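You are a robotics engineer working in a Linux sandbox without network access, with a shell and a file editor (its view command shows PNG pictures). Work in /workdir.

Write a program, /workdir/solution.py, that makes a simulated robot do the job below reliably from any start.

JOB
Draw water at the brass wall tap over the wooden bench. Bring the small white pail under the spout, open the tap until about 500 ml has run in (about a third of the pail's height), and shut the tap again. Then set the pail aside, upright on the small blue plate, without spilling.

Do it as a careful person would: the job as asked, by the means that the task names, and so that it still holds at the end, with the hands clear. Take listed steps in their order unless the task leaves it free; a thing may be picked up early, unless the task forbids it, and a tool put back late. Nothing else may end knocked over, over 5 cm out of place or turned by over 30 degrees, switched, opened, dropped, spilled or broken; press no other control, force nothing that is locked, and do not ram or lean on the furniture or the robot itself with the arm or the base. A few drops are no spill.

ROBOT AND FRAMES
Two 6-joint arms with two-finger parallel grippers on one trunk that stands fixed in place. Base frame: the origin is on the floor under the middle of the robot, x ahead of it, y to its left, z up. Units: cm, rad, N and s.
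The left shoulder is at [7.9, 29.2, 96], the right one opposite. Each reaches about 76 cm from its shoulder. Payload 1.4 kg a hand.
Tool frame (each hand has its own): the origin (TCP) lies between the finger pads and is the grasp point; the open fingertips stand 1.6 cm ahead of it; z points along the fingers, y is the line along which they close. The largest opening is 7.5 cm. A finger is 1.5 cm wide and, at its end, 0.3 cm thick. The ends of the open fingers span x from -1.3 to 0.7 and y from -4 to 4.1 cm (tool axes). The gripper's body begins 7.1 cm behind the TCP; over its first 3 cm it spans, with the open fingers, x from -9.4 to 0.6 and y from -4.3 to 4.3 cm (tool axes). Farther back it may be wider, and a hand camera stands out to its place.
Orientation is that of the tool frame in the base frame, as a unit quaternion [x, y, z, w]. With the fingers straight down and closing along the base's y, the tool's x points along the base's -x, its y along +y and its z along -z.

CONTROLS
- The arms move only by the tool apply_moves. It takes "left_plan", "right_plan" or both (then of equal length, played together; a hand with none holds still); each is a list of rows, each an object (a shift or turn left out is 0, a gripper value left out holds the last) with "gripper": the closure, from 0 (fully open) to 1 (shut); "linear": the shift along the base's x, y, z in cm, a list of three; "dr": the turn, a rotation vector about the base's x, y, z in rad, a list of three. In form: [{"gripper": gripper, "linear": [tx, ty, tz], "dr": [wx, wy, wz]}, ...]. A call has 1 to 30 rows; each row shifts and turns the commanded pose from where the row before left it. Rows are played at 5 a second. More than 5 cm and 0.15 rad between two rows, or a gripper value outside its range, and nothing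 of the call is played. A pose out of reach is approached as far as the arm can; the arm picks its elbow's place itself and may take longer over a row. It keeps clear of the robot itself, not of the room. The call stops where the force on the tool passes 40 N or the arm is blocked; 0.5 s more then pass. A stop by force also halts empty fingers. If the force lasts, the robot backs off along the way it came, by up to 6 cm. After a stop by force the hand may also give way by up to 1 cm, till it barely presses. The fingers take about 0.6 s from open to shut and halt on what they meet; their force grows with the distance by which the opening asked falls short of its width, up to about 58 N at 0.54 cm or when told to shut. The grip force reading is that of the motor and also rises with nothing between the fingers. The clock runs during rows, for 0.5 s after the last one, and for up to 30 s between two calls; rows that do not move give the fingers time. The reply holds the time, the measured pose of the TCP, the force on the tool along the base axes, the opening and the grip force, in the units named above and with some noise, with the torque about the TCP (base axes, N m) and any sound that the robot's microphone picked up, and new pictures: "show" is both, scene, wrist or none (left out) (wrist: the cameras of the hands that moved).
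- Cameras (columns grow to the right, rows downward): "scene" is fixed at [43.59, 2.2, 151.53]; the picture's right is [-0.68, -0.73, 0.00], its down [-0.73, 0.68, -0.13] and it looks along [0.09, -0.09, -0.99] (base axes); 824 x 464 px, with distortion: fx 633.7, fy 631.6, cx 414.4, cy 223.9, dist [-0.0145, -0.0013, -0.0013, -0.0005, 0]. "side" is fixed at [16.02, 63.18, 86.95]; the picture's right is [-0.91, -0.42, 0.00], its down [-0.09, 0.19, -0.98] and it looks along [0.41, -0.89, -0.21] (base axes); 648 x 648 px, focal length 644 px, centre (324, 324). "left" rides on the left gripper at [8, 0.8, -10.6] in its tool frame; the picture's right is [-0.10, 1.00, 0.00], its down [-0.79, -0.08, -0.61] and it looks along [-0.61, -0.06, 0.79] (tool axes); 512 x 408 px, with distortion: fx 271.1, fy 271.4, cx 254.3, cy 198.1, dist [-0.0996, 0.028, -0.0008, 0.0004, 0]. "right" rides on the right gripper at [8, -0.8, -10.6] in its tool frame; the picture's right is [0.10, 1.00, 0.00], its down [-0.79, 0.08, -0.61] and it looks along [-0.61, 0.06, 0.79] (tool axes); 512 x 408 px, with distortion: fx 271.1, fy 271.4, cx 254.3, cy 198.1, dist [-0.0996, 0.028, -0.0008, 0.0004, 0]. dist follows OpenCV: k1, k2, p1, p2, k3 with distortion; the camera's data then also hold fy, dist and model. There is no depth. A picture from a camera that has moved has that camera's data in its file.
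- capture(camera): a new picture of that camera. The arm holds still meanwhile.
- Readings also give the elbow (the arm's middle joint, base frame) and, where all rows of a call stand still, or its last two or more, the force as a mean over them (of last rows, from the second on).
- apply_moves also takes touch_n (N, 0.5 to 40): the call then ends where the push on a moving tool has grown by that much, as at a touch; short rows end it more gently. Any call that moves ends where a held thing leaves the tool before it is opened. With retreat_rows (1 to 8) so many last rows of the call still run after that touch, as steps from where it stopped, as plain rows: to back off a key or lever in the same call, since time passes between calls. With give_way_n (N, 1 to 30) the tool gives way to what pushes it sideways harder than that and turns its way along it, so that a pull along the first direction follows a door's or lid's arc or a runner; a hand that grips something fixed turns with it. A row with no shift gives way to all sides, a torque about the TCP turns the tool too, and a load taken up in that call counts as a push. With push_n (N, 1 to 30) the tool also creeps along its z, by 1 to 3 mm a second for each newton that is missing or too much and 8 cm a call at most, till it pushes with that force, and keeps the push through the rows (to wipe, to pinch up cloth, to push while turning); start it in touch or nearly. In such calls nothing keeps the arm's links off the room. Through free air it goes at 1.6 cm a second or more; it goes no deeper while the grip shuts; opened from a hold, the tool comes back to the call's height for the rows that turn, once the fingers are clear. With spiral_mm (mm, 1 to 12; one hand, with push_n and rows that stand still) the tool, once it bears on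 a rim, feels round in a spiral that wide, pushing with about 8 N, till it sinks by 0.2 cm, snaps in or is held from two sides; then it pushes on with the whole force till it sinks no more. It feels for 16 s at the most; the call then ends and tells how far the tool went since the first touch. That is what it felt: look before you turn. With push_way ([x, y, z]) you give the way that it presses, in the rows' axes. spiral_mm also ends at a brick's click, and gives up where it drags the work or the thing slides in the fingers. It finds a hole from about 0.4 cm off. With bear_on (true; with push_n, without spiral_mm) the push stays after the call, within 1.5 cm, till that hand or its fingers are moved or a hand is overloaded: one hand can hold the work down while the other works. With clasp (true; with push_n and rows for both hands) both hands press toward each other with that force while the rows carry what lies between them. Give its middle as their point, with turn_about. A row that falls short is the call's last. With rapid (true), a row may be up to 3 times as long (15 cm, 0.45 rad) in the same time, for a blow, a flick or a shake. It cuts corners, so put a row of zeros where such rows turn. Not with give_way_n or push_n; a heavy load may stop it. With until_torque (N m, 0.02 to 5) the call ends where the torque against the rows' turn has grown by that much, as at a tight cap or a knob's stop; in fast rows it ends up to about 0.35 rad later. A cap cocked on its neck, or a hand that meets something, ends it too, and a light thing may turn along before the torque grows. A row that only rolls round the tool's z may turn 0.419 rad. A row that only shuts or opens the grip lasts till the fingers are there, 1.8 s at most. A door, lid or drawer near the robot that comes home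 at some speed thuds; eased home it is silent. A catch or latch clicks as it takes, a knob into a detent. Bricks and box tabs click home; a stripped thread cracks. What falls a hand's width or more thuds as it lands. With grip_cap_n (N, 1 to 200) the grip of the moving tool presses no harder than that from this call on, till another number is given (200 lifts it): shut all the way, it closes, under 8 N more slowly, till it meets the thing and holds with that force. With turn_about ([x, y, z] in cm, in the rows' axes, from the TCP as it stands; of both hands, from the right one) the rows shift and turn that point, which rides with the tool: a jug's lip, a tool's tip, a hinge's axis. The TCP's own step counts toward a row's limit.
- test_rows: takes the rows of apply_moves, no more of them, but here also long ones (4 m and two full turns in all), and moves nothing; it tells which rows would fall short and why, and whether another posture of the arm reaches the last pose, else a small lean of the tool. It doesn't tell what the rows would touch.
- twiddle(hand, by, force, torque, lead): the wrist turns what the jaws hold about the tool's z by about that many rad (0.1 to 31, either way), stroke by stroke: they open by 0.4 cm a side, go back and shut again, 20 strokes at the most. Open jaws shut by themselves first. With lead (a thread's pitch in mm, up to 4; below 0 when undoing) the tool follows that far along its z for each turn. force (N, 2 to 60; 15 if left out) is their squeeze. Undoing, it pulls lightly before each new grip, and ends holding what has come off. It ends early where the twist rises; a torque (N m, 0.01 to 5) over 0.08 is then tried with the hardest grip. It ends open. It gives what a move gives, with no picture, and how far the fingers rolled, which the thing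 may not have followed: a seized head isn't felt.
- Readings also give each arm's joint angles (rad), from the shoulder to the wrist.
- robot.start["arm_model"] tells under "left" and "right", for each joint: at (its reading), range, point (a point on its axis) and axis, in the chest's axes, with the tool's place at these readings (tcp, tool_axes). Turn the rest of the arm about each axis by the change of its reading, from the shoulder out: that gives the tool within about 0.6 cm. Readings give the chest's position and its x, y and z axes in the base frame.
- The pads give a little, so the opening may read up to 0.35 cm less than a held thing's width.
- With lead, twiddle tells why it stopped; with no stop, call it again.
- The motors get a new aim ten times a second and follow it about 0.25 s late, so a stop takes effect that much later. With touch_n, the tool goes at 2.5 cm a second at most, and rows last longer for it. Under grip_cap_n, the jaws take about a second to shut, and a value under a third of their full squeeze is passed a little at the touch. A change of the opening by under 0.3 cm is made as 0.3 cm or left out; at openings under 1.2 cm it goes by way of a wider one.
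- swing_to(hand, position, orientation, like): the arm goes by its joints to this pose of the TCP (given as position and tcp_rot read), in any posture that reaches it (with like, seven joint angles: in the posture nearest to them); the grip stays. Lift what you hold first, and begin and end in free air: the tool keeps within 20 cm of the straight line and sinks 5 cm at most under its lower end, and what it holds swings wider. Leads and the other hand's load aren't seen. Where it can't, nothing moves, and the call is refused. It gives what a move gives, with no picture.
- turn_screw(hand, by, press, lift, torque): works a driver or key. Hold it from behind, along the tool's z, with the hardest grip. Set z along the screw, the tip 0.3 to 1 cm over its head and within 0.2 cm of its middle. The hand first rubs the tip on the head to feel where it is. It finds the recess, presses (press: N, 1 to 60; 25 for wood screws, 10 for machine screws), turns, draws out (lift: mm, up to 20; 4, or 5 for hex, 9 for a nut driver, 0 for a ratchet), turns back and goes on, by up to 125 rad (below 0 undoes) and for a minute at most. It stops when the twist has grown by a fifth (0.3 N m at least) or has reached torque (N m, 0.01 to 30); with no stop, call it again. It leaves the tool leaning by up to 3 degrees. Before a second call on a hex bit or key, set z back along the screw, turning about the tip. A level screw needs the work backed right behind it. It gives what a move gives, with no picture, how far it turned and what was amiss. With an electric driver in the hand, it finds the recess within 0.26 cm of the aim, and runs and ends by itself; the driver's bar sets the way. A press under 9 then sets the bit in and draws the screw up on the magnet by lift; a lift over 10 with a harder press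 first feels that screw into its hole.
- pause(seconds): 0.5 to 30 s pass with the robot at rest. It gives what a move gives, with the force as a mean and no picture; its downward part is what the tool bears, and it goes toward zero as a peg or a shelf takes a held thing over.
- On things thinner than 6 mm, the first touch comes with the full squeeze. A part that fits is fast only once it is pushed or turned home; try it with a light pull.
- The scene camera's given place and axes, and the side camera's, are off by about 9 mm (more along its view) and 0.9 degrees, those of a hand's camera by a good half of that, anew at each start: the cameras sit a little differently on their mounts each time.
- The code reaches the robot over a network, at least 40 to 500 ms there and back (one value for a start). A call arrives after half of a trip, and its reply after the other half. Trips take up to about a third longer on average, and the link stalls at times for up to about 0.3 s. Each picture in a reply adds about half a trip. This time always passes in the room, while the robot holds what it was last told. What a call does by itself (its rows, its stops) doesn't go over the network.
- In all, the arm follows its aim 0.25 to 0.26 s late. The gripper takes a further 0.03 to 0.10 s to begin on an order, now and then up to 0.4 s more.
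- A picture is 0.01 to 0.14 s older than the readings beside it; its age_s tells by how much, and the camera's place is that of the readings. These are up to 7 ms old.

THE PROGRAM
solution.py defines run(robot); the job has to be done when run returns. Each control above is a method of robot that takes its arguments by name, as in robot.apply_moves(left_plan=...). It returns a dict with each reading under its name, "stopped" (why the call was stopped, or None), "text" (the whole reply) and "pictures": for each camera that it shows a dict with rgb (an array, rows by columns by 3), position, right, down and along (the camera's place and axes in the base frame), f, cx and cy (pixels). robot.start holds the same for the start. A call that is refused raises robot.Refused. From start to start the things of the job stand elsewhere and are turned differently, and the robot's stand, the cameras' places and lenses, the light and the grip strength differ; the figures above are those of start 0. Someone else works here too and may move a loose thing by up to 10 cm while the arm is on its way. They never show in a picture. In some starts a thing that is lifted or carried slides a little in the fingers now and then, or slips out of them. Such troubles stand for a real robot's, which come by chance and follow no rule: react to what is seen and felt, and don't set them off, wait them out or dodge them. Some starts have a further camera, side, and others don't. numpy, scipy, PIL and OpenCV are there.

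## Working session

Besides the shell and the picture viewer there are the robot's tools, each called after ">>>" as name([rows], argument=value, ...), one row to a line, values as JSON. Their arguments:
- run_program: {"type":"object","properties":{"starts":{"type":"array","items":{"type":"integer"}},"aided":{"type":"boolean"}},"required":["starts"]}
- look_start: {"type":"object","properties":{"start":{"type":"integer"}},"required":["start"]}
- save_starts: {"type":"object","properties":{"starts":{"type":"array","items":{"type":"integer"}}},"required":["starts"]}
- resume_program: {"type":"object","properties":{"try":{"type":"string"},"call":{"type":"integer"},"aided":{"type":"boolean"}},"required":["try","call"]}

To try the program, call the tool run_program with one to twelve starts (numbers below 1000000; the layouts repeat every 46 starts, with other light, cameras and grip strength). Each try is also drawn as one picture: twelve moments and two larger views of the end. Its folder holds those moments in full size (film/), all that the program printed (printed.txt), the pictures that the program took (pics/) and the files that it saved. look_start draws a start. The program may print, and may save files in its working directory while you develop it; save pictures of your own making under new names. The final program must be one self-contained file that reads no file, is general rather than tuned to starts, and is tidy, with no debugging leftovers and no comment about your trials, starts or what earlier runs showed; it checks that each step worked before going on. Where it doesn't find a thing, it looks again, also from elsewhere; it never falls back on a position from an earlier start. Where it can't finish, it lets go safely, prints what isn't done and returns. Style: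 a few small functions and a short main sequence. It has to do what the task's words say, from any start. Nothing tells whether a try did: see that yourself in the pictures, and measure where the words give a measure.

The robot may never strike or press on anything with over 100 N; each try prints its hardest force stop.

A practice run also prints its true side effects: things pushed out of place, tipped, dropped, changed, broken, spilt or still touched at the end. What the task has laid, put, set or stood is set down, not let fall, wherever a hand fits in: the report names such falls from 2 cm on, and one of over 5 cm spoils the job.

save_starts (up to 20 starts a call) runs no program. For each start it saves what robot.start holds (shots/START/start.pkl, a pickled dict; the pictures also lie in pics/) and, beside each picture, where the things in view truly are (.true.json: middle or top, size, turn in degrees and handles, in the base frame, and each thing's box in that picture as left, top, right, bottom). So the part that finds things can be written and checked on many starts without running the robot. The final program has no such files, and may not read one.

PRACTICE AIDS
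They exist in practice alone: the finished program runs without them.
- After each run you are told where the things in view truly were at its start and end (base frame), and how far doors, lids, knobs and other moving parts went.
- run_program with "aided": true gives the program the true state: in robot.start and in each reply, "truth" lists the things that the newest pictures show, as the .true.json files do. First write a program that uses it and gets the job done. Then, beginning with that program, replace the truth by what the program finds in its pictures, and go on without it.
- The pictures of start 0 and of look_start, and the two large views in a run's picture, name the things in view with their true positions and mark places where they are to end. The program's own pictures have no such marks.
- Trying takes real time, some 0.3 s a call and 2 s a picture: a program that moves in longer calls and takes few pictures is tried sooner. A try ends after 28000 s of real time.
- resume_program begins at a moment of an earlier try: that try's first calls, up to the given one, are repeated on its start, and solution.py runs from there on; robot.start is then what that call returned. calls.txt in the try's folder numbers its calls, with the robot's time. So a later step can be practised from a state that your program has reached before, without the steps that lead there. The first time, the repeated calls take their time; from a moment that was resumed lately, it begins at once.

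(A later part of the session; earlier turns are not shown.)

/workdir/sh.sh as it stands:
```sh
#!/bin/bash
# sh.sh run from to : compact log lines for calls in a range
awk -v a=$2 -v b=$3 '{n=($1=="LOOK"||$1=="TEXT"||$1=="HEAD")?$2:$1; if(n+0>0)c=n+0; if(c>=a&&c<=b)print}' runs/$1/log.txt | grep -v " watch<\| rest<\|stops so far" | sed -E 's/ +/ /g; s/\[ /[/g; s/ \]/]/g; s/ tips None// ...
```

```bash
cd /workdir && cat p1.py
```

```text
"""Draw about 500 ml at the wall tap into the pail, and stand the pail on the plate.

The left hand carries the pail by its rim; the right hand works the tap and lends its camera.
Lengths are in cm, angles in degrees, poses are 4x4 matrices in the base frame.
"""
from contextlib import suppress

import cv2
import numpy as np
from numpy.linalg import inv, norm
from scipy.ndimage import map_coordinates
from scipy.optimize import least_squares
from scipy.spatial.transform import Rotation

BENCH_Z, WELL_Z, PLATE_Z, TAP_Z = 45.0, 45.8, 47.3, 74.2    # bench top, plate well and rim, tap cross
PAIL_HEIGHT, RIM_RADIUS, BASE_RADIUS, INNER_RADIUS, PLATE_RADIUS = 14.0, 6.92, 5.6, 5.45, 8.9
SPOUT = np.array([-4.9, 0.0, -11.6])                         # outlet, from the middle of the tap's cross
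EDGE, RIDGE = ((-1, 1.0), (1, -1.0)), ((-2, -0.5), (0, 1.0), (2, -0.5))   # (offset, weight) across a line


class Trouble(Exception):
    """A step did not work."""


def frame(shift=(0, 0, 0), turn=(0, 0, 0)):
    """The pose with this position and rotation vector."""
    pose = np.eye(4)
    pose[:3, :3], pose[:3, 3] = Rotation.from_rotvec(np.radians(turn)).as_matrix(), shift
    return pose


def turn_of(pose):
    return np.degrees(Rotation.from_matrix(pose[:3, :3]).as_rotvec())


def bearing(way):
    return np.degrees(np.arctan2(way[1], way[0]))


def cylinder(a, b, radius, turns=False):
    """Points round both ends of a cylinder; the fourth column marks parts that turn with their thing."""
    axis = np.subtract(b, a) + [0, 0, 1e-9]
    across = np.linalg.svd([axis])[2][1:]
    angles = np.linspace(0, 2 * np.pi, 64, endpoint=False)
    ring = radius * np.c_[np.cos(angles), np.sin(angles)] @ across
    return np.c_[np.r_[ring + a, ring + b], np.full(128, turns)]


def tap_parts():
    bend = [(0, 0, -5.1), (-2.8, 0, -5.1), (-4.2, 0, -5.95), (-4.9, 0, -8.1), SPOUT]
    rods = np.array([(1, 0, 0), (0, 1, 0), (-1, 0, 0), (0, -1, 0)])
    return ([cylinder(a, b, 1.03) for a, b in zip(bend, bend[1:])]
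            + [cylinder((0, 0, -4.9), (5.6, 0, -4.9), 1.2), cylinder((5.6, 0, -4.9), (5.8, 0, -4.9), 2.9)]
            + [cylinder((0, 0, a), (0, 0, b), r) for a, b, r in ((-6.5, -2.85, 1.5), (-3, 0, 0.95), (-0.9, 0.5, 1.2))]
            + [cylinder(a * rod, b * rod, r, True) for rod in rods for a, b, r in ((0, 3.45, 0.4), (3, 3.25, 0.58))])


# ---------------------------------------------------------------- seeing

class Thing:
    """A shape to look for: its state (position, rotation vector) and how far each of these six may be off."""

    def __init__(self, name, parts, profile, state, doubt):
        self.name, self.parts, self.profile = name, parts, profile
        self.state, self.doubt = np.array(state, float), np.array(doubt, float)

    @property
    def at(self):
        return self.state[:3]

    def place(self, points, state):
        turned = Rotation.from_rotvec(np.radians(state[3:])).apply(points[:, :3])
        return state[:3] + np.where(points[:, 3:] > 0.5, turned, points[:, :3])


class View:
    """A picture, freed of distortion, with a map for each thing of how much its pixels look like that thing."""

    def __init__(self, picture, camera):
        self.camera = camera
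        self.focal, self.centre = np.array([picture["f"], picture["fy"]]), np.array([picture["cx"], picture["cy"]])
        lens = np.r_[np.c_[np.diag(self.focal), self.centre], [[0, 0, 1]]]
        rgb = cv2.undistort(picture["rgb"].astype(np.float32), lens, np.array(picture["dist"], float))
        rgb = cv2.GaussianBlur(rgb, (0, 0), 0.7) + 20
        rgb /= np.median(rgb[rgb[..., 2] >= np.percentile(rgb[..., 2], 85)], axis=0)
        log = np.log(rgb)
        self.light, warmth = log.mean(2), log[..., :2].mean(2) - log[..., 2]
        ridge = cv2.morphologyEx(rgb[..., 2], cv2.MORPH_TOPHAT, np.ones((9, 9)))
        brass = np.clip((warmth + 0.25 * np.minimum(self.light, 0)) / 0.4, 0, 1)
        self.cues = {"tap": np.where(self.light < -0.6, cv2.morphologyEx(brass, cv2.MORPH_CLOSE, np.ones((15, 15))), brass),
                     "plate": np.clip(0.5 - warmth / 0.6, 0, 1) * (cv2.erode(warmth, np.ones((9, 9))) < -0.15),
                     "pail": np.tanh(ridge / 0.12) * (self.light > -0.6),
                     "water": -self.light - warmth}

    def pixels(self, points, camera=None):
        camera = self.camera if camera is None else camera
        local = (points - camera[:3, 3]) @ camera[:3, :3]
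        return local[..., :2] / np.maximum(local[..., 2:], 1) * self.focal + self.centre

    def response(self, name, profile, pixels, normals, width):
        """How well lines through these pixels, lying across these normals, match a profile."""
        cue = cv2.GaussianBlur(self.cues[name], (0, 0), width / 2)
        return sum(weight * map_coordinates(cue, np.moveaxis(pixels + offset * width * normals, -1, 0)[::-1],
                                            order=1, mode="nearest") for offset, weight in profile)

    def outline(self, thing, state):
        """Points along a thing's silhouette, in its own frame, and their outward normals in the picture."""
        covered, points, normals = np.zeros(self.light.shape, np.float32), [], []
        for part in thing.parts:
            pixels = self.pixels(thing.place(part, state))
            hull = cv2.convexHull(pixels.astype(np.float32), returnPoints=False)[:, 0]
            cv2.fillConvexPoly(covered, pixels[hull].round().astype(np.int32), 1)
            hull = np.r_[hull, hull[0]]
            sides = np.diff(pixels[hull], axis=0)
            length = np.r_[0, np.cumsum(norm(sides, axis=1))]
            along = np.arange(0.1, length[-1], max(2.5, length[-1] / 150))
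            points.append(np.transpose([np.interp(along, length, column) for column in part[hull].T]))
            sides = sides[np.searchsorted(length, along) - 1]
            normals.append(sides[:, ::-1] * [1, -1] / norm(sides, axis=1)[:, None])
        points, normals = np.vstack(points), np.vstack(normals)
        beside = self.pixels(thing.place(points, state)) + 2 * normals
        free = map_coordinates(covered, beside.T[::-1], order=0) == 0
        return points[free], normals[free]

    def search(self, thing):
        """The state, on a grid round the expected one, at which a thing's outline matches best."""
        points, normals = self.outline(thing, thing.state)
        some = slice(None, None, max(1, len(points) // 60))
        distance = norm(thing.at - self.camera[:3, 3])
        step = max(0.5, distance / 70)
        shifts = np.stack(np.meshgrid(*[np.linspace(-reach, reach, int(2 * reach / step) | 1)
                                        for reach in thing.doubt[:3] + 3.5]), -1).reshape(-1, 1, 3)
        placed, width = thing.place(points[some], thing.state), 250 * step / distance
        score = np.concatenate([self.response(thing.name, thing.profile, self.pixels(placed + batch), normals[some], width).sum(1)
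                                for batch in np.array_split(shifts, 1 + len(shifts) // 4000)])
        return thing.state + np.r_[shifts[score.argmax(), 0], 0, 0, 0]

    def trace(self, thing, state, camera, reach):
        """Outline points whose line is found within reach pixels, and their share of the outline in the picture."""
        points, normals = self.outline(thing, state)
        pixels, offsets = self.pixels(thing.place(points, state), camera), np.arange(-reach, reach + 0.1, 0.2)
        tried = pixels[:, None] + offsets[:, None] * normals[:, None]
        response = self.response(thing.name, thing.profile, tried, normals[:, None], 1.4)
        best = response.argmax(1)
        shown = np.all((pixels > 0) & (pixels < self.light.shape[::-1]), axis=1)
        found = shown & (response.max(1) > 0.15) & (best > 0) & (best < len(offsets) - 1)
        return (points[found], normals[found], tried[found, best[found]]), found.mean() / max(shown.mean(), 0.7)


def fit(view, camera, things, states, doubt):
    """Adjust the camera's pose and the things' states till the outlines lie on the picture's lines."""
    expected = np.r_[np.zeros(6), np.ravel([thing.state for thing in things])]
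    doubt = np.r_[doubt, np.ravel([thing.doubt for thing in things])]
    values = np.ravel(states)

    def misfit(values, traces, slack):
        offset, *states = values.reshape(-1, 6)
        moved = camera @ frame(offset[:3], offset[3:])
        gaps = [((view.pixels(thing.place(points, state), moved) - pixels) * normals).sum(1)
                for thing, state, (points, normals, pixels) in zip(things, states, traces)]
        return np.r_[slack * np.arctan(np.concatenate(gaps) / slack) / 1.5, (values - expected) / doubt]

    for reach in (11, 8, 5, 3, 2, 2):
        offset, *states = values.reshape(-1, 6)
        view.camera = camera @ frame(offset[:3], offset[3:])
        traces, shares = zip(*[view.trace(thing, state, view.camera, reach) for thing, state in zip(things, states)])
        values = least_squares(misfit, values, args=(traces, reach / 2), x_scale="jac", max_nfev=8).x
    view.traces = traces
    return values.reshape(-1, 6), shares[-1]


def recognise(view, things, doubt):
    """Find those things that the picture shows, and update their states and the view's camera."""
    camera, seen, states = view.camera, [], np.zeros((1, 6))
    view.shares = {}
    for thing in things:
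        trial, share = fit(view, camera, seen + [thing], np.r_[states, [view.search(thing)]], doubt)
        view.shares[thing.name] = round(share, 2)
        if share > {"tap": 0.45, "plate": 0.3, "pail": 0.45 if thing.doubt[0] > 3 else 0.35}[thing.name]:
            seen, states = seen + [thing], trial
        view.camera = camera @ frame(states[0, :3], states[0, 3:])
    for thing, state in zip(seen, states[1:]):
        thing.state = state
    return seen


def gauge(view, pail):
    """The water in the pail in ml, from the line that it draws on the far wall."""
    pose, flare = frame(pail.at, pail.state[3:]), (RIM_RADIUS - BASE_RADIUS) / PAIL_HEIGHT
    eye, levels = (inv(pose) @ view.camera)[:3, 3], np.arange(1, 11, 0.05)[:, None]
    angles = np.radians(bearing(-eye) + np.arange(-75, 76))
    outward = np.array([np.cos(angles), np.sin(angles)])
    slant = pose[2, :2] @ outward / pose[2, 2]
    radius = (INNER_RADIUS + flare * levels) / (1 + flare * slant)
    wall = np.dstack([radius * outward[0], radius * outward[1], levels - PAIL_HEIGHT - radius * slant])
    mouth = wall + (eye - wall) * wall[..., 2:] / (wall[..., 2:] - eye[2])
    pixels = view.pixels(wall @ pose[:3, :3].T + pail.at)
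    cue = cv2.blur(map_coordinates(view.cues["water"], pixels.T[::-1], order=1).T, (9, 5))
    steps = np.where(norm(mouth, axis=2)[:-12] < RIM_RADIUS - 0.6, cue[:-12] - cue[12:], 0)
    score = np.median(steps, axis=1)
    level = levels[score.argmax() + 6, 0]
    view.water = score.max(), level
    return np.pi * (INNER_RADIUS + flare * level / 2) ** 2 * (level - 0.5) if score.max() > 0.05 else 0.0
```

```bash
cd /workdir && cat dbg.py fault.py; ls runs/047_start13; cat runs/047_start13/printed.txt | head -30; ./sh.sh 047_start13 1 60 230
```

```text
# ---- debugging appendix
import pickle, sys, traceback
np.set_printoptions(precision=2, suppress=True, linewidth=200)
TR = {}; LOG = []; N = [0, 0]
def _caller():
    return '<'.join(f.name for f in traceback.extract_stack()[::-1][2:7] if f.name not in ('_go','_follow','_look','_play','_run','<module>','run','see','go','bring','_bring','<lambda>'))
_note0 = Job.note
def _note(self, reply):
    N[0] += 1
    ex = [l for l in reply['text'].split('\n') if not l.startswith(('left_', 'right_', 'chest', 'clock', 'stops so far')) and 'joints allow' not in l]
    if ex or reply['stopped']: print('    TEXT', N[0], reply['stopped'], str(ex)[:330])
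    if reply.get('pictures'): TR.update({t['name']: t for t in reply.get('truth') or []}); self.fresh = [t['name'] for t in reply.get('truth') or []]
    if reply.get('pictures') and self.right.width < 2 and self.right.load is None and 'tap head' in self.fresh: print('    HEAD', N[0], reply['clock'], TR['tap head']['now'])
    if reply.get('pictures'): N[1] += 1
    return _note0(self, reply)
Job.note = _note
_follow0 = Hand.follow
def _follow(self, poses, *a, **k):
    st = _follow0(self, poses, *a, **k); R = self.read(); s = self.side; r = self.job.readings
    print(' %3d %s t%.1f' % (N[0], s[0], r['clock']), _caller()[:22], 'to', poses[-1][:3, 3], 'err', R[:3, 3] - poses[-1][:3, 3], turn_of(R @ inv(poses[-1])).round(1), 'F', r[s + '_ft_force'], 'w', self.width, 'el', r[s + '_joint angles'][3], 'ht %.0f/%.0f' % (bearing(R[:2, 2]), np.degrees(np.arccos(-R[2, 2]))), 'lag', change(R, self.command).round(1), 'slack %.1f' % norm(self.slack[:3]) if self.slack.any() else '')
    return st
Hand.follow = _follow
_bring0 = Hand.bring
def _bring(self, *a):
    ok = _bring0(self, *a)
    if not ok: print('LEVEL held up', N[0], _caller()[:20])
    return ok
Hand.bring = _bring
_grip0 = Hand.grip
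def _grip(self, w, *a):
    _grip0(self, w, *a); print(' %3d %s grip' % (N[0], self.side[0]), w, '->', self.width, self.job.readings[self.side + '_finger_force'])
Hand.grip = _grip
_look0 = Job.look
def _look(self, hand, *a):
    prior = dict(fix=hand.fix.copy(), things=[(t.state.copy(), t.doubt.copy()) for t in (self.tap, self.plate, self.pail)], side=hand.side, names=[t.name for t in a[0]], sway=(a[1:] or [2.5])[0])
    v = _look0(self, hand, *a)
    prior.update(n=N[0], k=N[1], read=hand.read(), width=hand.width, who=_caller(), clock=self.readings['clock'], truth={k: TR[k] for k in self.fresh}, post=[t.state.copy() for t in (self.tap, self.plate, self.pail)], camera=v.camera, tips=np.median(hand.tips or [np.zeros(3)], axis=0))
    LOG.append(prior)
    T = hand.read() @ hand.fix
    print('LOOK %d %s t%.1f' % (N[0], hand.side, self.readings['clock']), _caller()[:30], {k: float(x) for k, x in v.shares.items()}, 'fix', T[:3, 3] - hand.read()[:3, 3], turn_of(T @ inv(hand.read())), 'tips', v.shift)
    off = np.array(TR['tap head']['centre'][:2] + [0]) - [*self.tap.at[:2], 0] if 'tap head' in TR else np.zeros(3)
    o = '        '
    if self.tap in v.seen: o += 'head %.1f (true %s) anchor %s ' % (self.tap.state[5], TR.get('tap head', {}).get('now'), off[:2])
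    if self.plate in v.seen: o += 'plate %s true %s ' % ((self.plate.at + off)[:2], TR.get('side plate', {}).get('centre'))
    if self.pail in v.seen:
        P = frame(self.pail.at, self.pail.state[3:]); t = TR.get('small berry pail', {})
        o += 'pail %s lean %.1f true %s %s' % (P[:3, 3] - 7 * P[:3, 2] + off, np.degrees(np.arccos(P[2, 2])), t.get('centre'), t.get('tilt'))
    print(o)
    return v
Job.look = _look
_run = run
def run(robot):
    TR.clear(); LOG.clear(); N[:] = [0, 0]
    TR.update({t['name']: t for t in robot.start.get('truth') or []})
    import contextlib, time; t0 = time.time(); c0 = time.process_time()
    with open('log.txt', 'w') as f, contextlib.redirect_stdout(f):
        try: _run(robot)
        except Exception: traceback.print_exc(file=sys.stdout)
    print(''.join(l for l in open('log.txt') if l.startswith(('TROUBLE', 'Trace', '  File', 'LEVEL', 'About', 'The water')) or 'Error' in l)[-1100:])
    import resource; print('real %.0f s, cpu %.0f s, %d MB' % (time.time() - t0, time.process_time() - c0, resource.getrusage(0).ru_maxrss / 1024))
    pickle.dump(LOG, open('log.pkl', 'wb'))


# ---- fault injection (practice only)
FAULTS = {(47.4, 11.8): ('carry<fill', 0, 4), (48.6, 19.8): ('carry<serve', 0, 3), (45.5, 16.4): ('pause', 0, 4), (43.2, 23.7): ('hold<fill', 0, 6),
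          (45.9, 7.6): ('hold<carry<fill', 15, 1), (42.2, 3.6): ('hold<carry<serve', 12, 1), (46.0, 6.0): ('hold<serve', 0, 1), (46.3, 11.4): ('carry<serve', 0, 2),
          (53.7, 9.9): ('pause', 0, 12), (50.6, 23.8): ('hold<carry<serve', 0, 2), (41.8, 12.5): ('carry<fetch', 0, 5), (46.4, 22.2): ('hold<carry<fill', 10, 1)}
_note1 = Job.note
def _note2(self, reply):
    out = _note1(self, reply)
    if not hasattr(self, 'fault'):
        key = tuple(TR['side plate']['centre'][:2]) if 'side plate' in TR else None
        if key is None: return out
        self.fault = list(FAULTS.get(key, ('never', 0, 1)))
    names = [f.name for f in traceback.extract_stack()[::-1]]
    who = '<'.join(n for n in names if n in ('hold', 'carry', 'fill', 'serve', 'fetch'))
    if names[1] == 'work_tap': who = 'pause'
    elif 'follow' not in names or 'bring' not in names: who = ''
    hand = self.left if self.left.load is not None else self.right
    if who == self.fault[0] and norm(self.pail.state[3:5]) >= self.fault[1]:
        self.fault[2] -= 1
        if self.fault[2] == 0:
            r = self.robot.apply_moves(**{hand.side + '_plan': [{'gripper': 0.6}, {'linear': [0, 0, 1]}, {'linear': [0, 0, 1]}, {}, {'gripper': 1}, {}, {}, {'linear': [0, 0, -1]}, {'linear': [0, 0, -1]}]})
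            print('LEVEL FAULT', N[0], who, 'lean %.0f' % norm(self.pail.state[3:5]), 'volume %.0f' % self.volume, 'width', hand.width, '->', r[hand.side + '_grip_width'])
            _note1(self, r)
    return out
Job.note = _note2
calls.txt
film
film.png
log.pkl
log.txt
pics
printed.txt
solution.py
LEVEL held up 19 take<fetch<work
LEVEL held up 23 carry<fetch<work
TROUBLE 40.6 the pail was held up on its way
TROUBLE 70.6 the pail is out of the left hand's reach
TROUBLE 95.8 the pail is out of the left hand's reach
TROUBLE 120.9 the pail is out of the left hand's reach
TROUBLE 146.9 the pail is out of the left hand's reach
TROUBLE 171.5 the pail is out of the left hand's reach
TROUBLE 196.5 the pail is out of the left hand's reach
TROUBLE 221.5 the pail is out of the left hand's reach
TROUBLE 246.7 the pail is out of the left hand's reach
TROUBLE 271.9 the pail is out of the left hand's reach
TROUBLE 296.3 the pail is out of the left hand's reach
TROUBLE 321.0 the pail is out of the left hand's reach
About 0 ml drawn; the tap is shut; NOT DONE: the filled pail is not standing on the plate.

real 519 s, cpu 40 s, 150 MB
LOOK 3 right t6.0 survey<work {'tap': 0.95, 'plate': 1.0, 'pail': 0.92} fix [0. 0.03 1.33] [-0.46 -0.76 0.68]
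 head 0.0 (true 0.0) plate [46.59 21.75] true [46.4, 22.2, 46.2] pail [55.79 -6.05 51.85] lean 1.0 true [55.5, -6.3, 52.0] 0
 5 r grip 6 -> 6.01 0.1
 6 r t13.8 approach<take<fetch<wo to [55.8 -13.17 68.4] err [0.19 0.2 0.31] [-0.5 -0.3 0.4] F [-4.9, -1.0, 3.0] w 6.01 el 1.372 ht 24/28 lag [0. -0.1 -0.6 0.3 0.4 -0.5] 
LOOK 7 right t14.6 approach<take<fetch<work {'tap': 0.35, 'plate': 0.11, 'pail': 0.91} fix [-0.29 -0.11 0.8] [0.07 -0.19 0.39]
 pail [54.67 -5.09 52.04] lean 0.2 true [55.5, -6.3, 52.0] 0
 8 r t16.8 approach<take<fetch<wo to [54.93 -11.69 62.93] err [0.08 -0.39 0.01] [0.2 0.7 -0.8] F [-5.3, -1.6, 3.5] w 6.01 el 1.34 ht 25/28 lag [-0.1 0.3 -0.6 0.1 -0.2 0.3] 
LOOK 9 right t17.6 approach<take<fetch<work {'tap': 0.11, 'plate': 0.0, 'pail': 0.65} fix [-0.34 -0.06 0.64] [0.28 -0.49 0.47]
 pail [61.26 -6.23 52.02] lean 0.2 true [62.3, -7.5, 52.0] 0
 10 r t19.8 approach<take<fetch<wo to [59.47 -13.63 63.] err [0.05 0.45 -0.] [0.1 -0.7 0.8] F [-3.2, -1.9, 0.9] w 6.01 el 1.061 ht 13/29 lag [-0.1 -0.2 -0.6 -0. 0.5 -0.5] 
LOOK 11 right t20.6 approach<take<fetch<work {'tap': 0.56, 'plate': 0.0, 'pail': 0.77} fix [1.02 -0.96 0.64] [0.35 -1.4 2.38]
 head 0.0 (true 0.0) pail [62.82 -7.2 52.2] lean 1.0 true [62.3, -7.5, 52.0] 0
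 12 r t22.7 approach<take<fetch<wo to [59.42 -13.26 63.03] err [0.14 -0.18 -0.07] [0. 0.1 0.] F [-8.7, -2.5, 4.0] w 6.01 el 1.007 ht 8/27 lag [-0.3 0. -0.5 -0. 0.4 -0.5] 
LOOK 13 right t23.5 approach<take<fetch<work {'tap': 0.63, 'plate': 0.0, 'pail': 0.85} fix [0.96 -1.04 0.67] [0.37 -1.28 2.19]
 head 0.0 (true 0.0) pail [63.14 -6.82 51.88] lean 1.9 true [62.3, -7.5, 52.0] 0
 14 r t27.7 take<fetch<work to [65.4 -13.08 55.32] err [0.29 0.08 0.57] [1. -0.3 -0.5] F [0.8, -0.1, 1.0] w 6.01 el 0.96 ht 3/59 lag [-0.6 -0.1 -1.1 -0.7 0.7 -0.] 
 15 r grip 0 -> 1.02 56.9
 16 r t30.2 take<fetch to [65.74 -12.97 57.07] err [-0.28 -0.14 -1.02] [0.5 -0.1 -0.2] F [4.2, 1.2, -4.0] w 1.02 el 0.981 ht 2/58 lag [-0.4 -0. -0.2 -1.2 1.4 0.2] 
 17 r t31.4 take<fetch to [65.74 -12.97 57.07] err [-0.71 -0.27 -0.97] [-0.9 1.7 -0.1] F [5.5, 0.6, -5.7] w 1.02 el 1.0 ht 1/56 lag [0.3 0.3 0.8 -0.4 -0.3 0.2] 
 18 r t32.6 take<fetch to [65.74 -12.97 57.07] err [-0.76 -0.32 -0.95] [-1.2 1.8 -0.1] F [1.9, -0.2, -3.4] w 1.02 el 1.004 ht 1/56 lag [1.1 0.6 1.7 0.8 -2.1 0.4] 
 19 r t34.6 relax<take<fetch to [65.13 -13.05 54.79] err [0.72 -0.05 1.25] [-0.6 -0.7 -0.] F [-5.0, -1.3, 6.3] w 1.02 el 0.948 ht 2/59 lag [-0.7 0. -1.3 0.6 0.7 0.] 
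LEVEL held up 19 take<fetch<work
 20 r t36.0 carry<fetch to [64.13 -13.54 57.07] err [-0.42 0.07 -1.04] [0.8 -0.6 -0.6] F [3.5, 1.1, -2.5] w 1.02 el 1.147 ht 5/58 lag [-0.3 -0. -0.2 -0.2 1.4 0.6] 
 21 r t37.3 carry<fetch to [64.13 -13.54 57.07] err [-0.86 -0.13 -1.05] [-0.5 1.8 0.6] F [2.5, 1.8, -4.2] w 1.02 el 1.161 ht 5/56 lag [0.6 0.1 0.8 0.3 -0.4 0.1] 
 22 r t38.6 carry<fetch to [64.13 -13.54 57.07] err [-0.84 -0.32 -1.03] [-0.8 2.1 0.3] F [-1.8, 0.3, -1.1] w 1.02 el 1.159 ht 5/56 lag [1.4 0.4 1.9 1.1 -2.5 -0.2] 
 23 r t40.6 relax<carry<fetch to [65.13 -13.05 54.79] err [0.83 -0.03 1.25] [0. -1.3 0.4] F [-5.3, -2.5, 6.1] w 1.02 el 0.949 ht 3/59 lag [-0.8 0. -1.3 -0. 1.3 -0.4] 
LEVEL held up 23 carry<fetch<work
TROUBLE 40.6 the pail was held up on its way
 24 r t42.3 set_down<secure<work to [65.84 -13.14 54.72] err [1.01 0.35 1.33] [0.9 -1.7 0.1] F [-6.3, -3.8, 10.7] w 1.02 el 0.855 ht 2/60 lag [-1.8 -0.3 -2.6 -0.9 3. -0.5] 
 25 r t44.3 relax<set_down<secure< to [66.85 -12.79 56.05] err [0.23 -0.07 0.14] [0.1 -0.1 -0.2] F [1.5, 0.3, -0.4] w 1.02 el 0.845 ht 2/60 lag [-0.2 0.1 -0.1 -0.1 0.1 0.2] 
 26 r grip 4.5 -> 4.49 0.0
 27 r t47.5 let_go<set_down<secure to [61.84 -13.17 63.1] err [-0.68 -0.51 -1.18] [-0.7 1.4 0.4] F [3.7, 0.7, -4.2] w 4.49 el 1.506 ht 2/58 lag [0.5 0.6 1. 0.5 -1.2 -0.2] 
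 28 r grip 7.5 -> 7.49 0.2
LOOK 32 right t56.6 survey<work {'tap': 0.92, 'plate': 1.0, 'pail': 0.95} fix [0.54 -0.55 1.4] [-0.43 -0.3 1.66]
 head 0.0 (true 0.0) plate [46.17 21.53] true [46.4, 22.2, 46.2] pail [65.35 -7.62 51.84] lean 1.4 true [64.8, -7.6, 52.0] 0
 34 l grip 6 -> 6.01 0.1
 35 l t65.3 approach<take<fetch<wo to [57.91 2.07 69.62] err [0.61 -0.13 0.8] [-0.7 -1. -0.3] F [-8.3, 5.4, 2.2] w 6.01 el 0.836 ht -19/30 lag [-0.5 -0. -0.7 0.6 0.4 -0.1] 
 36 l t66.4 approach<take<fetch<wo to [57.91 2.07 69.62] err [-0.11 -0.06 -0.06] [0.1 -0.1 -0.3] F [-10.6, 7.3, 3.5] w 6.01 el 0.853 ht -19/29 lag [-0.4 0. -0.6 0.5 0.5 0.2] 
LOOK 37 left t67.2 approach<take<fetch<work {'tap': 0.73, 'plate': 0.0, 'pail': 0.88} fix [1.21 -0.09 -0.09] [2.18 2.01 2.07] tips [0.36 -0.41 -0.29]
 head 0.0 (true 0.0) pail [65.65 -8.03 51.87] lean 1.3 true [64.8, -7.6, 52.0] 0
 38 l t69.8 approach<take<fetch<wo to [57.54 0.58 63.71] err [-0.16 0.17 -0.02] [0.4 0.2 0.6] F [-0.4, 0.4, 0.8] w 6.01 el 0.84 ht -22/31 lag [-0.1 -0.2 -0.5 -0.1 0.1 -0.5] 
LOOK 39 left t70.6 approach<take<fetch<work {'tap': 0.37, 'plate': 0.0, 'pail': 0.67} fix [1.14 -0.17 -0.27] [1.88 2.79 1.92]
 pail [64.99 -8.19 52.01] lean 0.1 true [64.8, -7.6, 52.0] 0
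TROUBLE 70.6 the pail is out of the left hand's reach
 40 l grip 4.5 -> 4.49 0.1
 41 l t75.1 let_go<secure<work to [54.79 1.6 73.03] err [-0.28 0.22 -1.24] [0.4 0.7 -0.3] F [9.6, -4.9, -4.2] w 4.49 el 1.215 ht -22/30 lag [0.1 -0.3 0.7 -0.4 -0.5 0.1] 
 42 l grip 7.5 -> 7.49 0.0
LOOK 45 right t83.0 survey<work {'tap': 0.89, 'plate': 0.99, 'pail': 0.88} fix [0.07 -0.44 1.58] [-0.64 -0.38 1.27]
 head 0.0 (true 0.0) plate [46. 21.47] true [46.4, 22.2, 46.2] pail [65.04 -7.71 51.96] lean 0.8 true [64.8, -7.6, 52.0] 0
 47 l grip 6 -> 6.01 0.1
 48 l t91.4 approach<take<fetch<wo to [58.74 0.85 69.88] err [0.17 -0.25 0.94] [-0.7 -0.5 -0.4] F [1.2, -0.5, 0.0] w 6.01 el 0.853 ht -23/33 lag [-0.4 0.1 -0.9 0.6 0.7 0.] 
LOOK 49 left t92.2 approach<take<fetch<work {'tap': 0.93, 'plate': 0.0, 'pail': 0.85} fix [1.35 -0.05 -0.23] [2.03 2.07 2.02]
 head 0.0 (true 0.0) pail [65.52 -7.9 52.02] lean 0.8 true [64.8, -7.6, 52.0] 0
 50 l t95.0 approach<take<fetch<wo to [57.53 0.52 63.92] err [-0.03 0.1 -0.23] [0.3 0.5 -0.2] F [-8.4, 5.1, 5.4] w 6.01 el 0.808 ht -23/31 lag [-0.4 -0. -0.6 0.2 0.1 0.2] 
LOOK 51 left t95.8 approach<take<fetch<work {'tap': 0.35, 'plate': 0.0, 'pail': 0.7} fix [1.25 -0.12 -0.22] [1.81 2.88 1.66]
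 pail [65.2 -8.24 51.98] lean 0.2 true [64.8, -7.6, 52.0] 0
TROUBLE 95.8 the pail is out of the left hand's reach
 52 l grip 4.5 -> 4.49 0.0
 53 l t100.2 let_go<secure<work to [54.91 1.43 72.92] err [-0.33 0.28 -1.25] [0.3 0.7 -0.1] F [4.0, -1.8, -2.5] w 4.49 el 1.201 ht -22/30 lag [-0. -0.2 0.7 -0.1 -0.2 0.1] 
 54 l grip 7.5 -> 7.49 0.0
LOOK 57 right t108.1 survey<work {'tap': 0.97, 'plate': 1.0, 'pail': 0.82} fix [-0.15 -0.24 1.86] [-0.78 -0.28 0.79]
 head 0.0 (true 0.0) plate [46.08 21.69] true [46.4, 22.2, 46.2] pail [65.13 -7.69 51.91] lean 0.7 true [64.8, -7.6, 52.0] 0
 59 l grip 6 -> 6.01 0.1
 60 l t116.7 approach<take<fetch<wo to [58.71 0.77 69.81] err [0.31 0.05 0.62] [-0.5 -0.3 -0.1] F [-10.9, 5.7, 2.6] w 6.01 el 0.846 ht -22/32 lag [-0.4 0. -0.6 0.3 0.6 -0.] 
```

```bash
cd /workdir && cat rv.py; ls runs/047_start13/pics | head -30; ls runs/047_start13/film; sed -n 1,40p runs/047_start13/calls.txt | cut -c1-220
```

```text
"""python3 rv.py run [call numbers]: redo the vision of a run's looks and draw it"""
import sys,glob,pickle,time,importlib; from vt import *
def looks(run):
    d=sorted(glob.glob(f'runs/{run}*'))[0]; L=pickle.load(open(d+'/log.pkl','rb'))
    fs=sorted(f for f in glob.glob(d+'/pics/*.png') if not f.split('/')[-1].startswith('000'))
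    for l in L:
        l['file']=fs[l['k']-1]; yield l
def redo(l):
    p=pic(l['file']); C=l['read']@l['fix']@frame(-l.get('tips',np.zeros(3)))@inv(l['read'])@cam(p); v=View(p,C)
    th=things((0,0),(0,0),(0,0,0))
    for t,(s,d) in zip(th,l['things']): t.state,t.doubt=s.copy(),d.copy()
    v.seen=recognise(v,[t for t in th if t.name in l.get('names',[t.name])],[1.]*3+[l.get('sway',2.5)]*3); v.things=th
    return p,v
if __name__=='__main__':
    ims=[]
    for l in looks(sys.argv[1]):
        if len(sys.argv)>2 and str(l['n']) not in sys.argv[2:]: continue
        p,v=redo(l); im=drawn(p,v,v.seen); print(l['n'],l['file'],l['who'],{k:float(x) for k,x in v.shares.items()})
        cv2.putText(im,f"{l['n']} {l['who'][:20]} "+' '.join('%.2f'%x for x in v.shares.values()),(3,400),0,.45,(0,255,0),1); ims.append(im)
    mont(ims,'v/a.png',3 if len(ims)<=12 else 4,512 if len(ims)<=12 else 400)
000_left.json
000_left.png
000_right.json
000_right.png
000_scene.json
000_scene.png
000_side.json
000_side.png
004_right.json
004_right.png
009_right.json
009_right.png
012_right.json
012_right.png
014_right.json
014_right.png
017_right.json
017_right.png
041_right.json
041_right.png
048_left.json
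048_left.png
050_left.json
050_left.png
059_right.json
059_right.png
064_left.json
064_left.png
067_left.json
067_left.png
00_0s.png
01_17s.png
02_41s.png
03_60s.png
04_82s.png
05_98s.png
06_125s.png
07_151s.png
08_192s.png
09_231s.png
10_287s.png
11_333s.png
1 2.0 s apply_moves
2 5.2 s apply_moves
3 6.0 s apply_moves
4 9.6 s apply_moves
5 10.6 s apply_moves
6 13.8 s apply_moves
7 14.6 s apply_moves
8 16.8 s apply_moves
9 17.6 s apply_moves
10 19.8 s apply_moves
11 20.6 s apply_moves
12 22.7 s apply_moves
13 23.5 s apply_moves
14 27.7 s apply_moves
15 28.9 s apply_moves
16 30.2 s apply_moves
17 31.4 s apply_moves
18 32.6 s apply_moves
19 34.6 s apply_moves
20 36.0 s apply_moves
21 37.3 s apply_moves
22 38.6 s apply_moves
23 40.6 s apply_moves
24 42.3 s apply_moves
25 44.3 s apply_moves
26 45.3 s apply_moves
27 47.5 s apply_moves
28 48.5 s apply_moves
29 52.8 s apply_moves
30 53.8 s apply_moves
31 55.8 s apply_moves
32 56.6 s apply_moves
33 60.0 s apply_moves
34 61.0 s apply_moves
35 65.3 s apply_moves
36 66.4 s apply_moves
37 67.2 s apply_moves
38 69.8 s apply_moves
39 70.6 s apply_moves
40 72.7 s apply_moves
```

View /workdir/runs/047_start13/film.png

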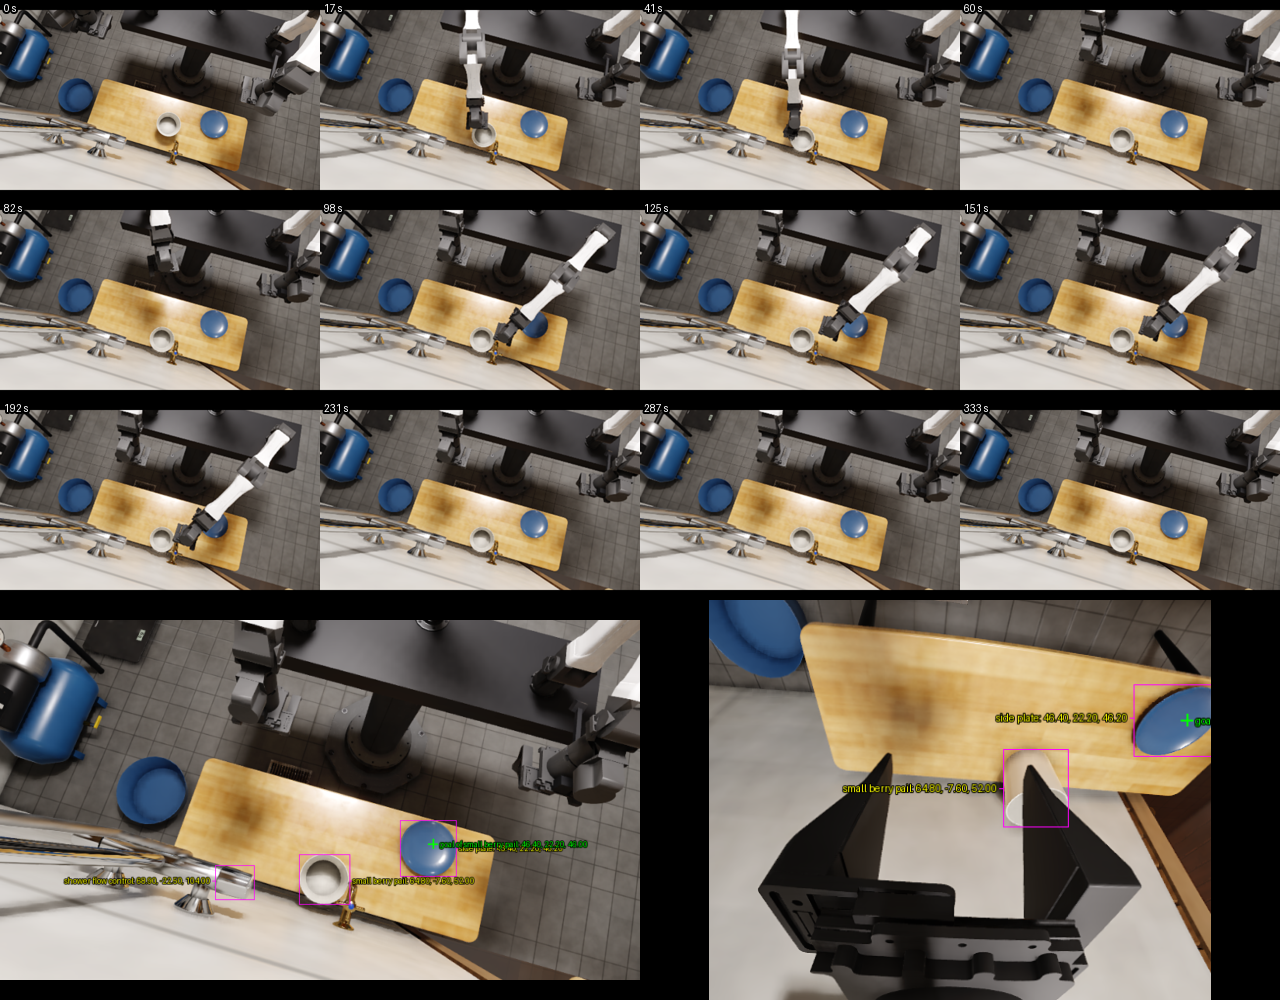

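```bash
cd /workdir && cat plan2.py | head -60; ls shots | tr '\n' ' '; ./sh.sh 047_start15 1 400 200 | grep -n "TROUBLE\|LEVEL" | head -60
```

```text
import pickle,sys,numpy as np,kin
import sol_dev; from sol_dev import *
np.set_printoptions(precision=1,suppress=True,linewidth=200)
st=pickle.load(open('shots/0/start.pkl','rb')); M=st['arm_model']
class R: start=st
L=pickle.load(open('L.pkl','rb'))
PINCH=frame((1.7, 6.3, -2.4), (-5.7, 0, 0)) @ aim((0,0,0), 0, 58)
ERR=changed(PINCH,np.array([0.5,0,0,2,4,-1.7])*float(sys.argv[1]))
def elbow(T,side='left'):
    q,e=kin.ik(M[side],T[:3,3],T[:3,:3],[0.5,1.6,0,1.2,-0.6,1.57,0.1]); return q[3] if e<0.05 else -e
g=np.array([(x,y,z,1) for x in np.linspace(-9.4,0.6,11) for y in np.linspace(-4.3,4.3,9) for z in (-7.1,-8.5,-10.1)]+[(x*(-z+1.6)/8.7,y,z,1) for x in np.linspace(-9.4,0.6,6) for y in (-1.5,1.5) for z in np.linspace(-7,1.6,8)])
from scipy.spatial import cKDTree
tt=cKDTree(np.vstack(tap_parts())[:,:3]); RIM=cylinder((0,0,0),(0,0,0),RIM_RADIUS,True)
only=sys.argv[2:]
for n,pail,plate,tap in L:
    if only and str(n) not in only: continue
    j=Job(R); j.tap.state[:2]=tap; j.plate.state[:2]=plate; h=j.left; h.load=inv(ERR); P=[]; W=[]
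    cur=[j.carried(h,j.before_spout(14))]; j.pail.state[:3]=cur[0][:3,3]; h.read=lambda:cur[0]@ERR; h.bear=lambda:0
    def go(p,**k):
        w=change(cur[0],p); P.extend(changed(cur[0],w*a) for a in (0.33,0.67,1)); cur[0]=p; j.pail.state[:3]=p[:3,3]; return 0
    h.go=go; j.see=lambda *a:W.append(cur[0])
    j.carry(h,j.before_spout(10)); j.carry(h,j.before_spout(3.5)); j.hold(lambda:frame((0,0,1.6))@j.standing(h,j.before_spout(3.2),-14,1),0); n1=len(P); j.seconds=20; j.hold(lambda:j.carried(h,j.before_spout(3.5)),0)
    if norm(plate-j.spout())>10: j.carry(h,j.before_spout(10))
    j.carry(h,plate)
    def sp(p):
        r=(RIM@p.T)[:,:3]; return np.hypot(norm(r[:,:2]-j.spout(),axis=1),np.maximum(62.25-r[:,2],0)).min()-1.25
    S=[sp(p) for p in P]; H=[j.height(p,0.01)+0.15 for p in P]
    el=[elbow(p@ERR) for p in W]
    cl=[tt.query((g@(p@PINCH).T)[:,:3]-j.tap.at)[0].min() for p in P]
    w=plate-j.spout()
    print('%2d'%n,tap,'d%.1f'%norm(w),'spout %.1f %.1f base %.1f %.1f'%(min(S[:n1]),min(S[n1:]),min(H[:n1]),min(H[n1:])),'el %.2f'%min(el),'clr %.1f'%min(cl),'strides',(len(P)-n1)//3,[int(round(np.degrees(np.arccos(min(1,p[2,2]))))) for p in W])
    if len(only)==1:
        for p,a,b in zip(P,S,H): print('  gap %.1f lean %.0f z %.1f spout %.1f base %.1f'%(norm(p[:2,3]-j.spout()),np.degrees(np.arccos(min(1,p[2,2]))),p[2,3],a,b))
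0 1 10 1000 1001 1002 11 12 13 14 15 16 17 18 19 2 20 20003 20004 21 22 23 24 25 26 27 28 29 3 30 300005 300006 31 32 33 34 35 36 37 38 39 4 40 41 42 43 44 45 46 47 48 5 6 7 8 9 999990 999991 78:LEVEL head 0.8
81:LEVEL 12.0 s, timed 278, gauge 266 (0.106) lean 13
104:LEVEL head 0.6
119:LEVEL 21.7 s, timed 503, gauge 484 (0.094) lean 2
121:LEVEL FAULT 112 hold<carry<serve lean 1 volume 503 width 0.7 -> 2.99
193:TROUBLE 300.4 the pail did not get to its place
205:LEVEL held up 177 hold<carry<serve<wor
241:LEVEL held up 195 hold<carry<serve<wor
255:LEVEL held up 202 hold<carry<serve<wor
258:TROUBLE 344.1 the pail did not get to its place
270:LEVEL held up 209 hold<carry<serve<wor
284:LEVEL held up 216 hold<carry<serve<wor
306:LEVEL held up 228 hold<carry<serve<wor
316:TROUBLE 394.7 the pail did not get to its place
336:LEVEL held up 246 hold<carry<serve<wor
360:LEVEL held up 258 hold<carry<serve<wor
395:LEVEL held up 276 hold<carry<serve<wor
398:TROUBLE 453.6 the pail did not get to its place
420:LEVEL held up 288 hold<carry<serve<wor
444:LEVEL held up 301 hold<carry<serve<wor
468:LEVEL held up 313 hold<carry<serve<wor
491:LEVEL held up 325 hold<carry<serve<wor
494:TROUBLE 517.6 the pail did not get to its place
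506:LEVEL held up 332 hold<carry<serve<wor
520:LEVEL held up 339 hold<carry<serve<wor
534:LEVEL held up 346 hold<carry<serve<wor
548:LEVEL held up 353 hold<carry<serve<wor
551:TROUBLE 554.1 the pail did not get to its place
563:LEVEL held up 360 hold<carry<serve<wor
577:LEVEL held up 367 hold<carry<serve<wor
591:LEVEL held up 374 hold<carry<serve<wor
606:LEVEL held up 381 hold<carry<serve<wor
612:TROUBLE 595.5 the pail did not get to its place
624:LEVEL held up 391 hold<carry<serve<wor
638:LEVEL held up 398 hold<carry<serve<wor
```

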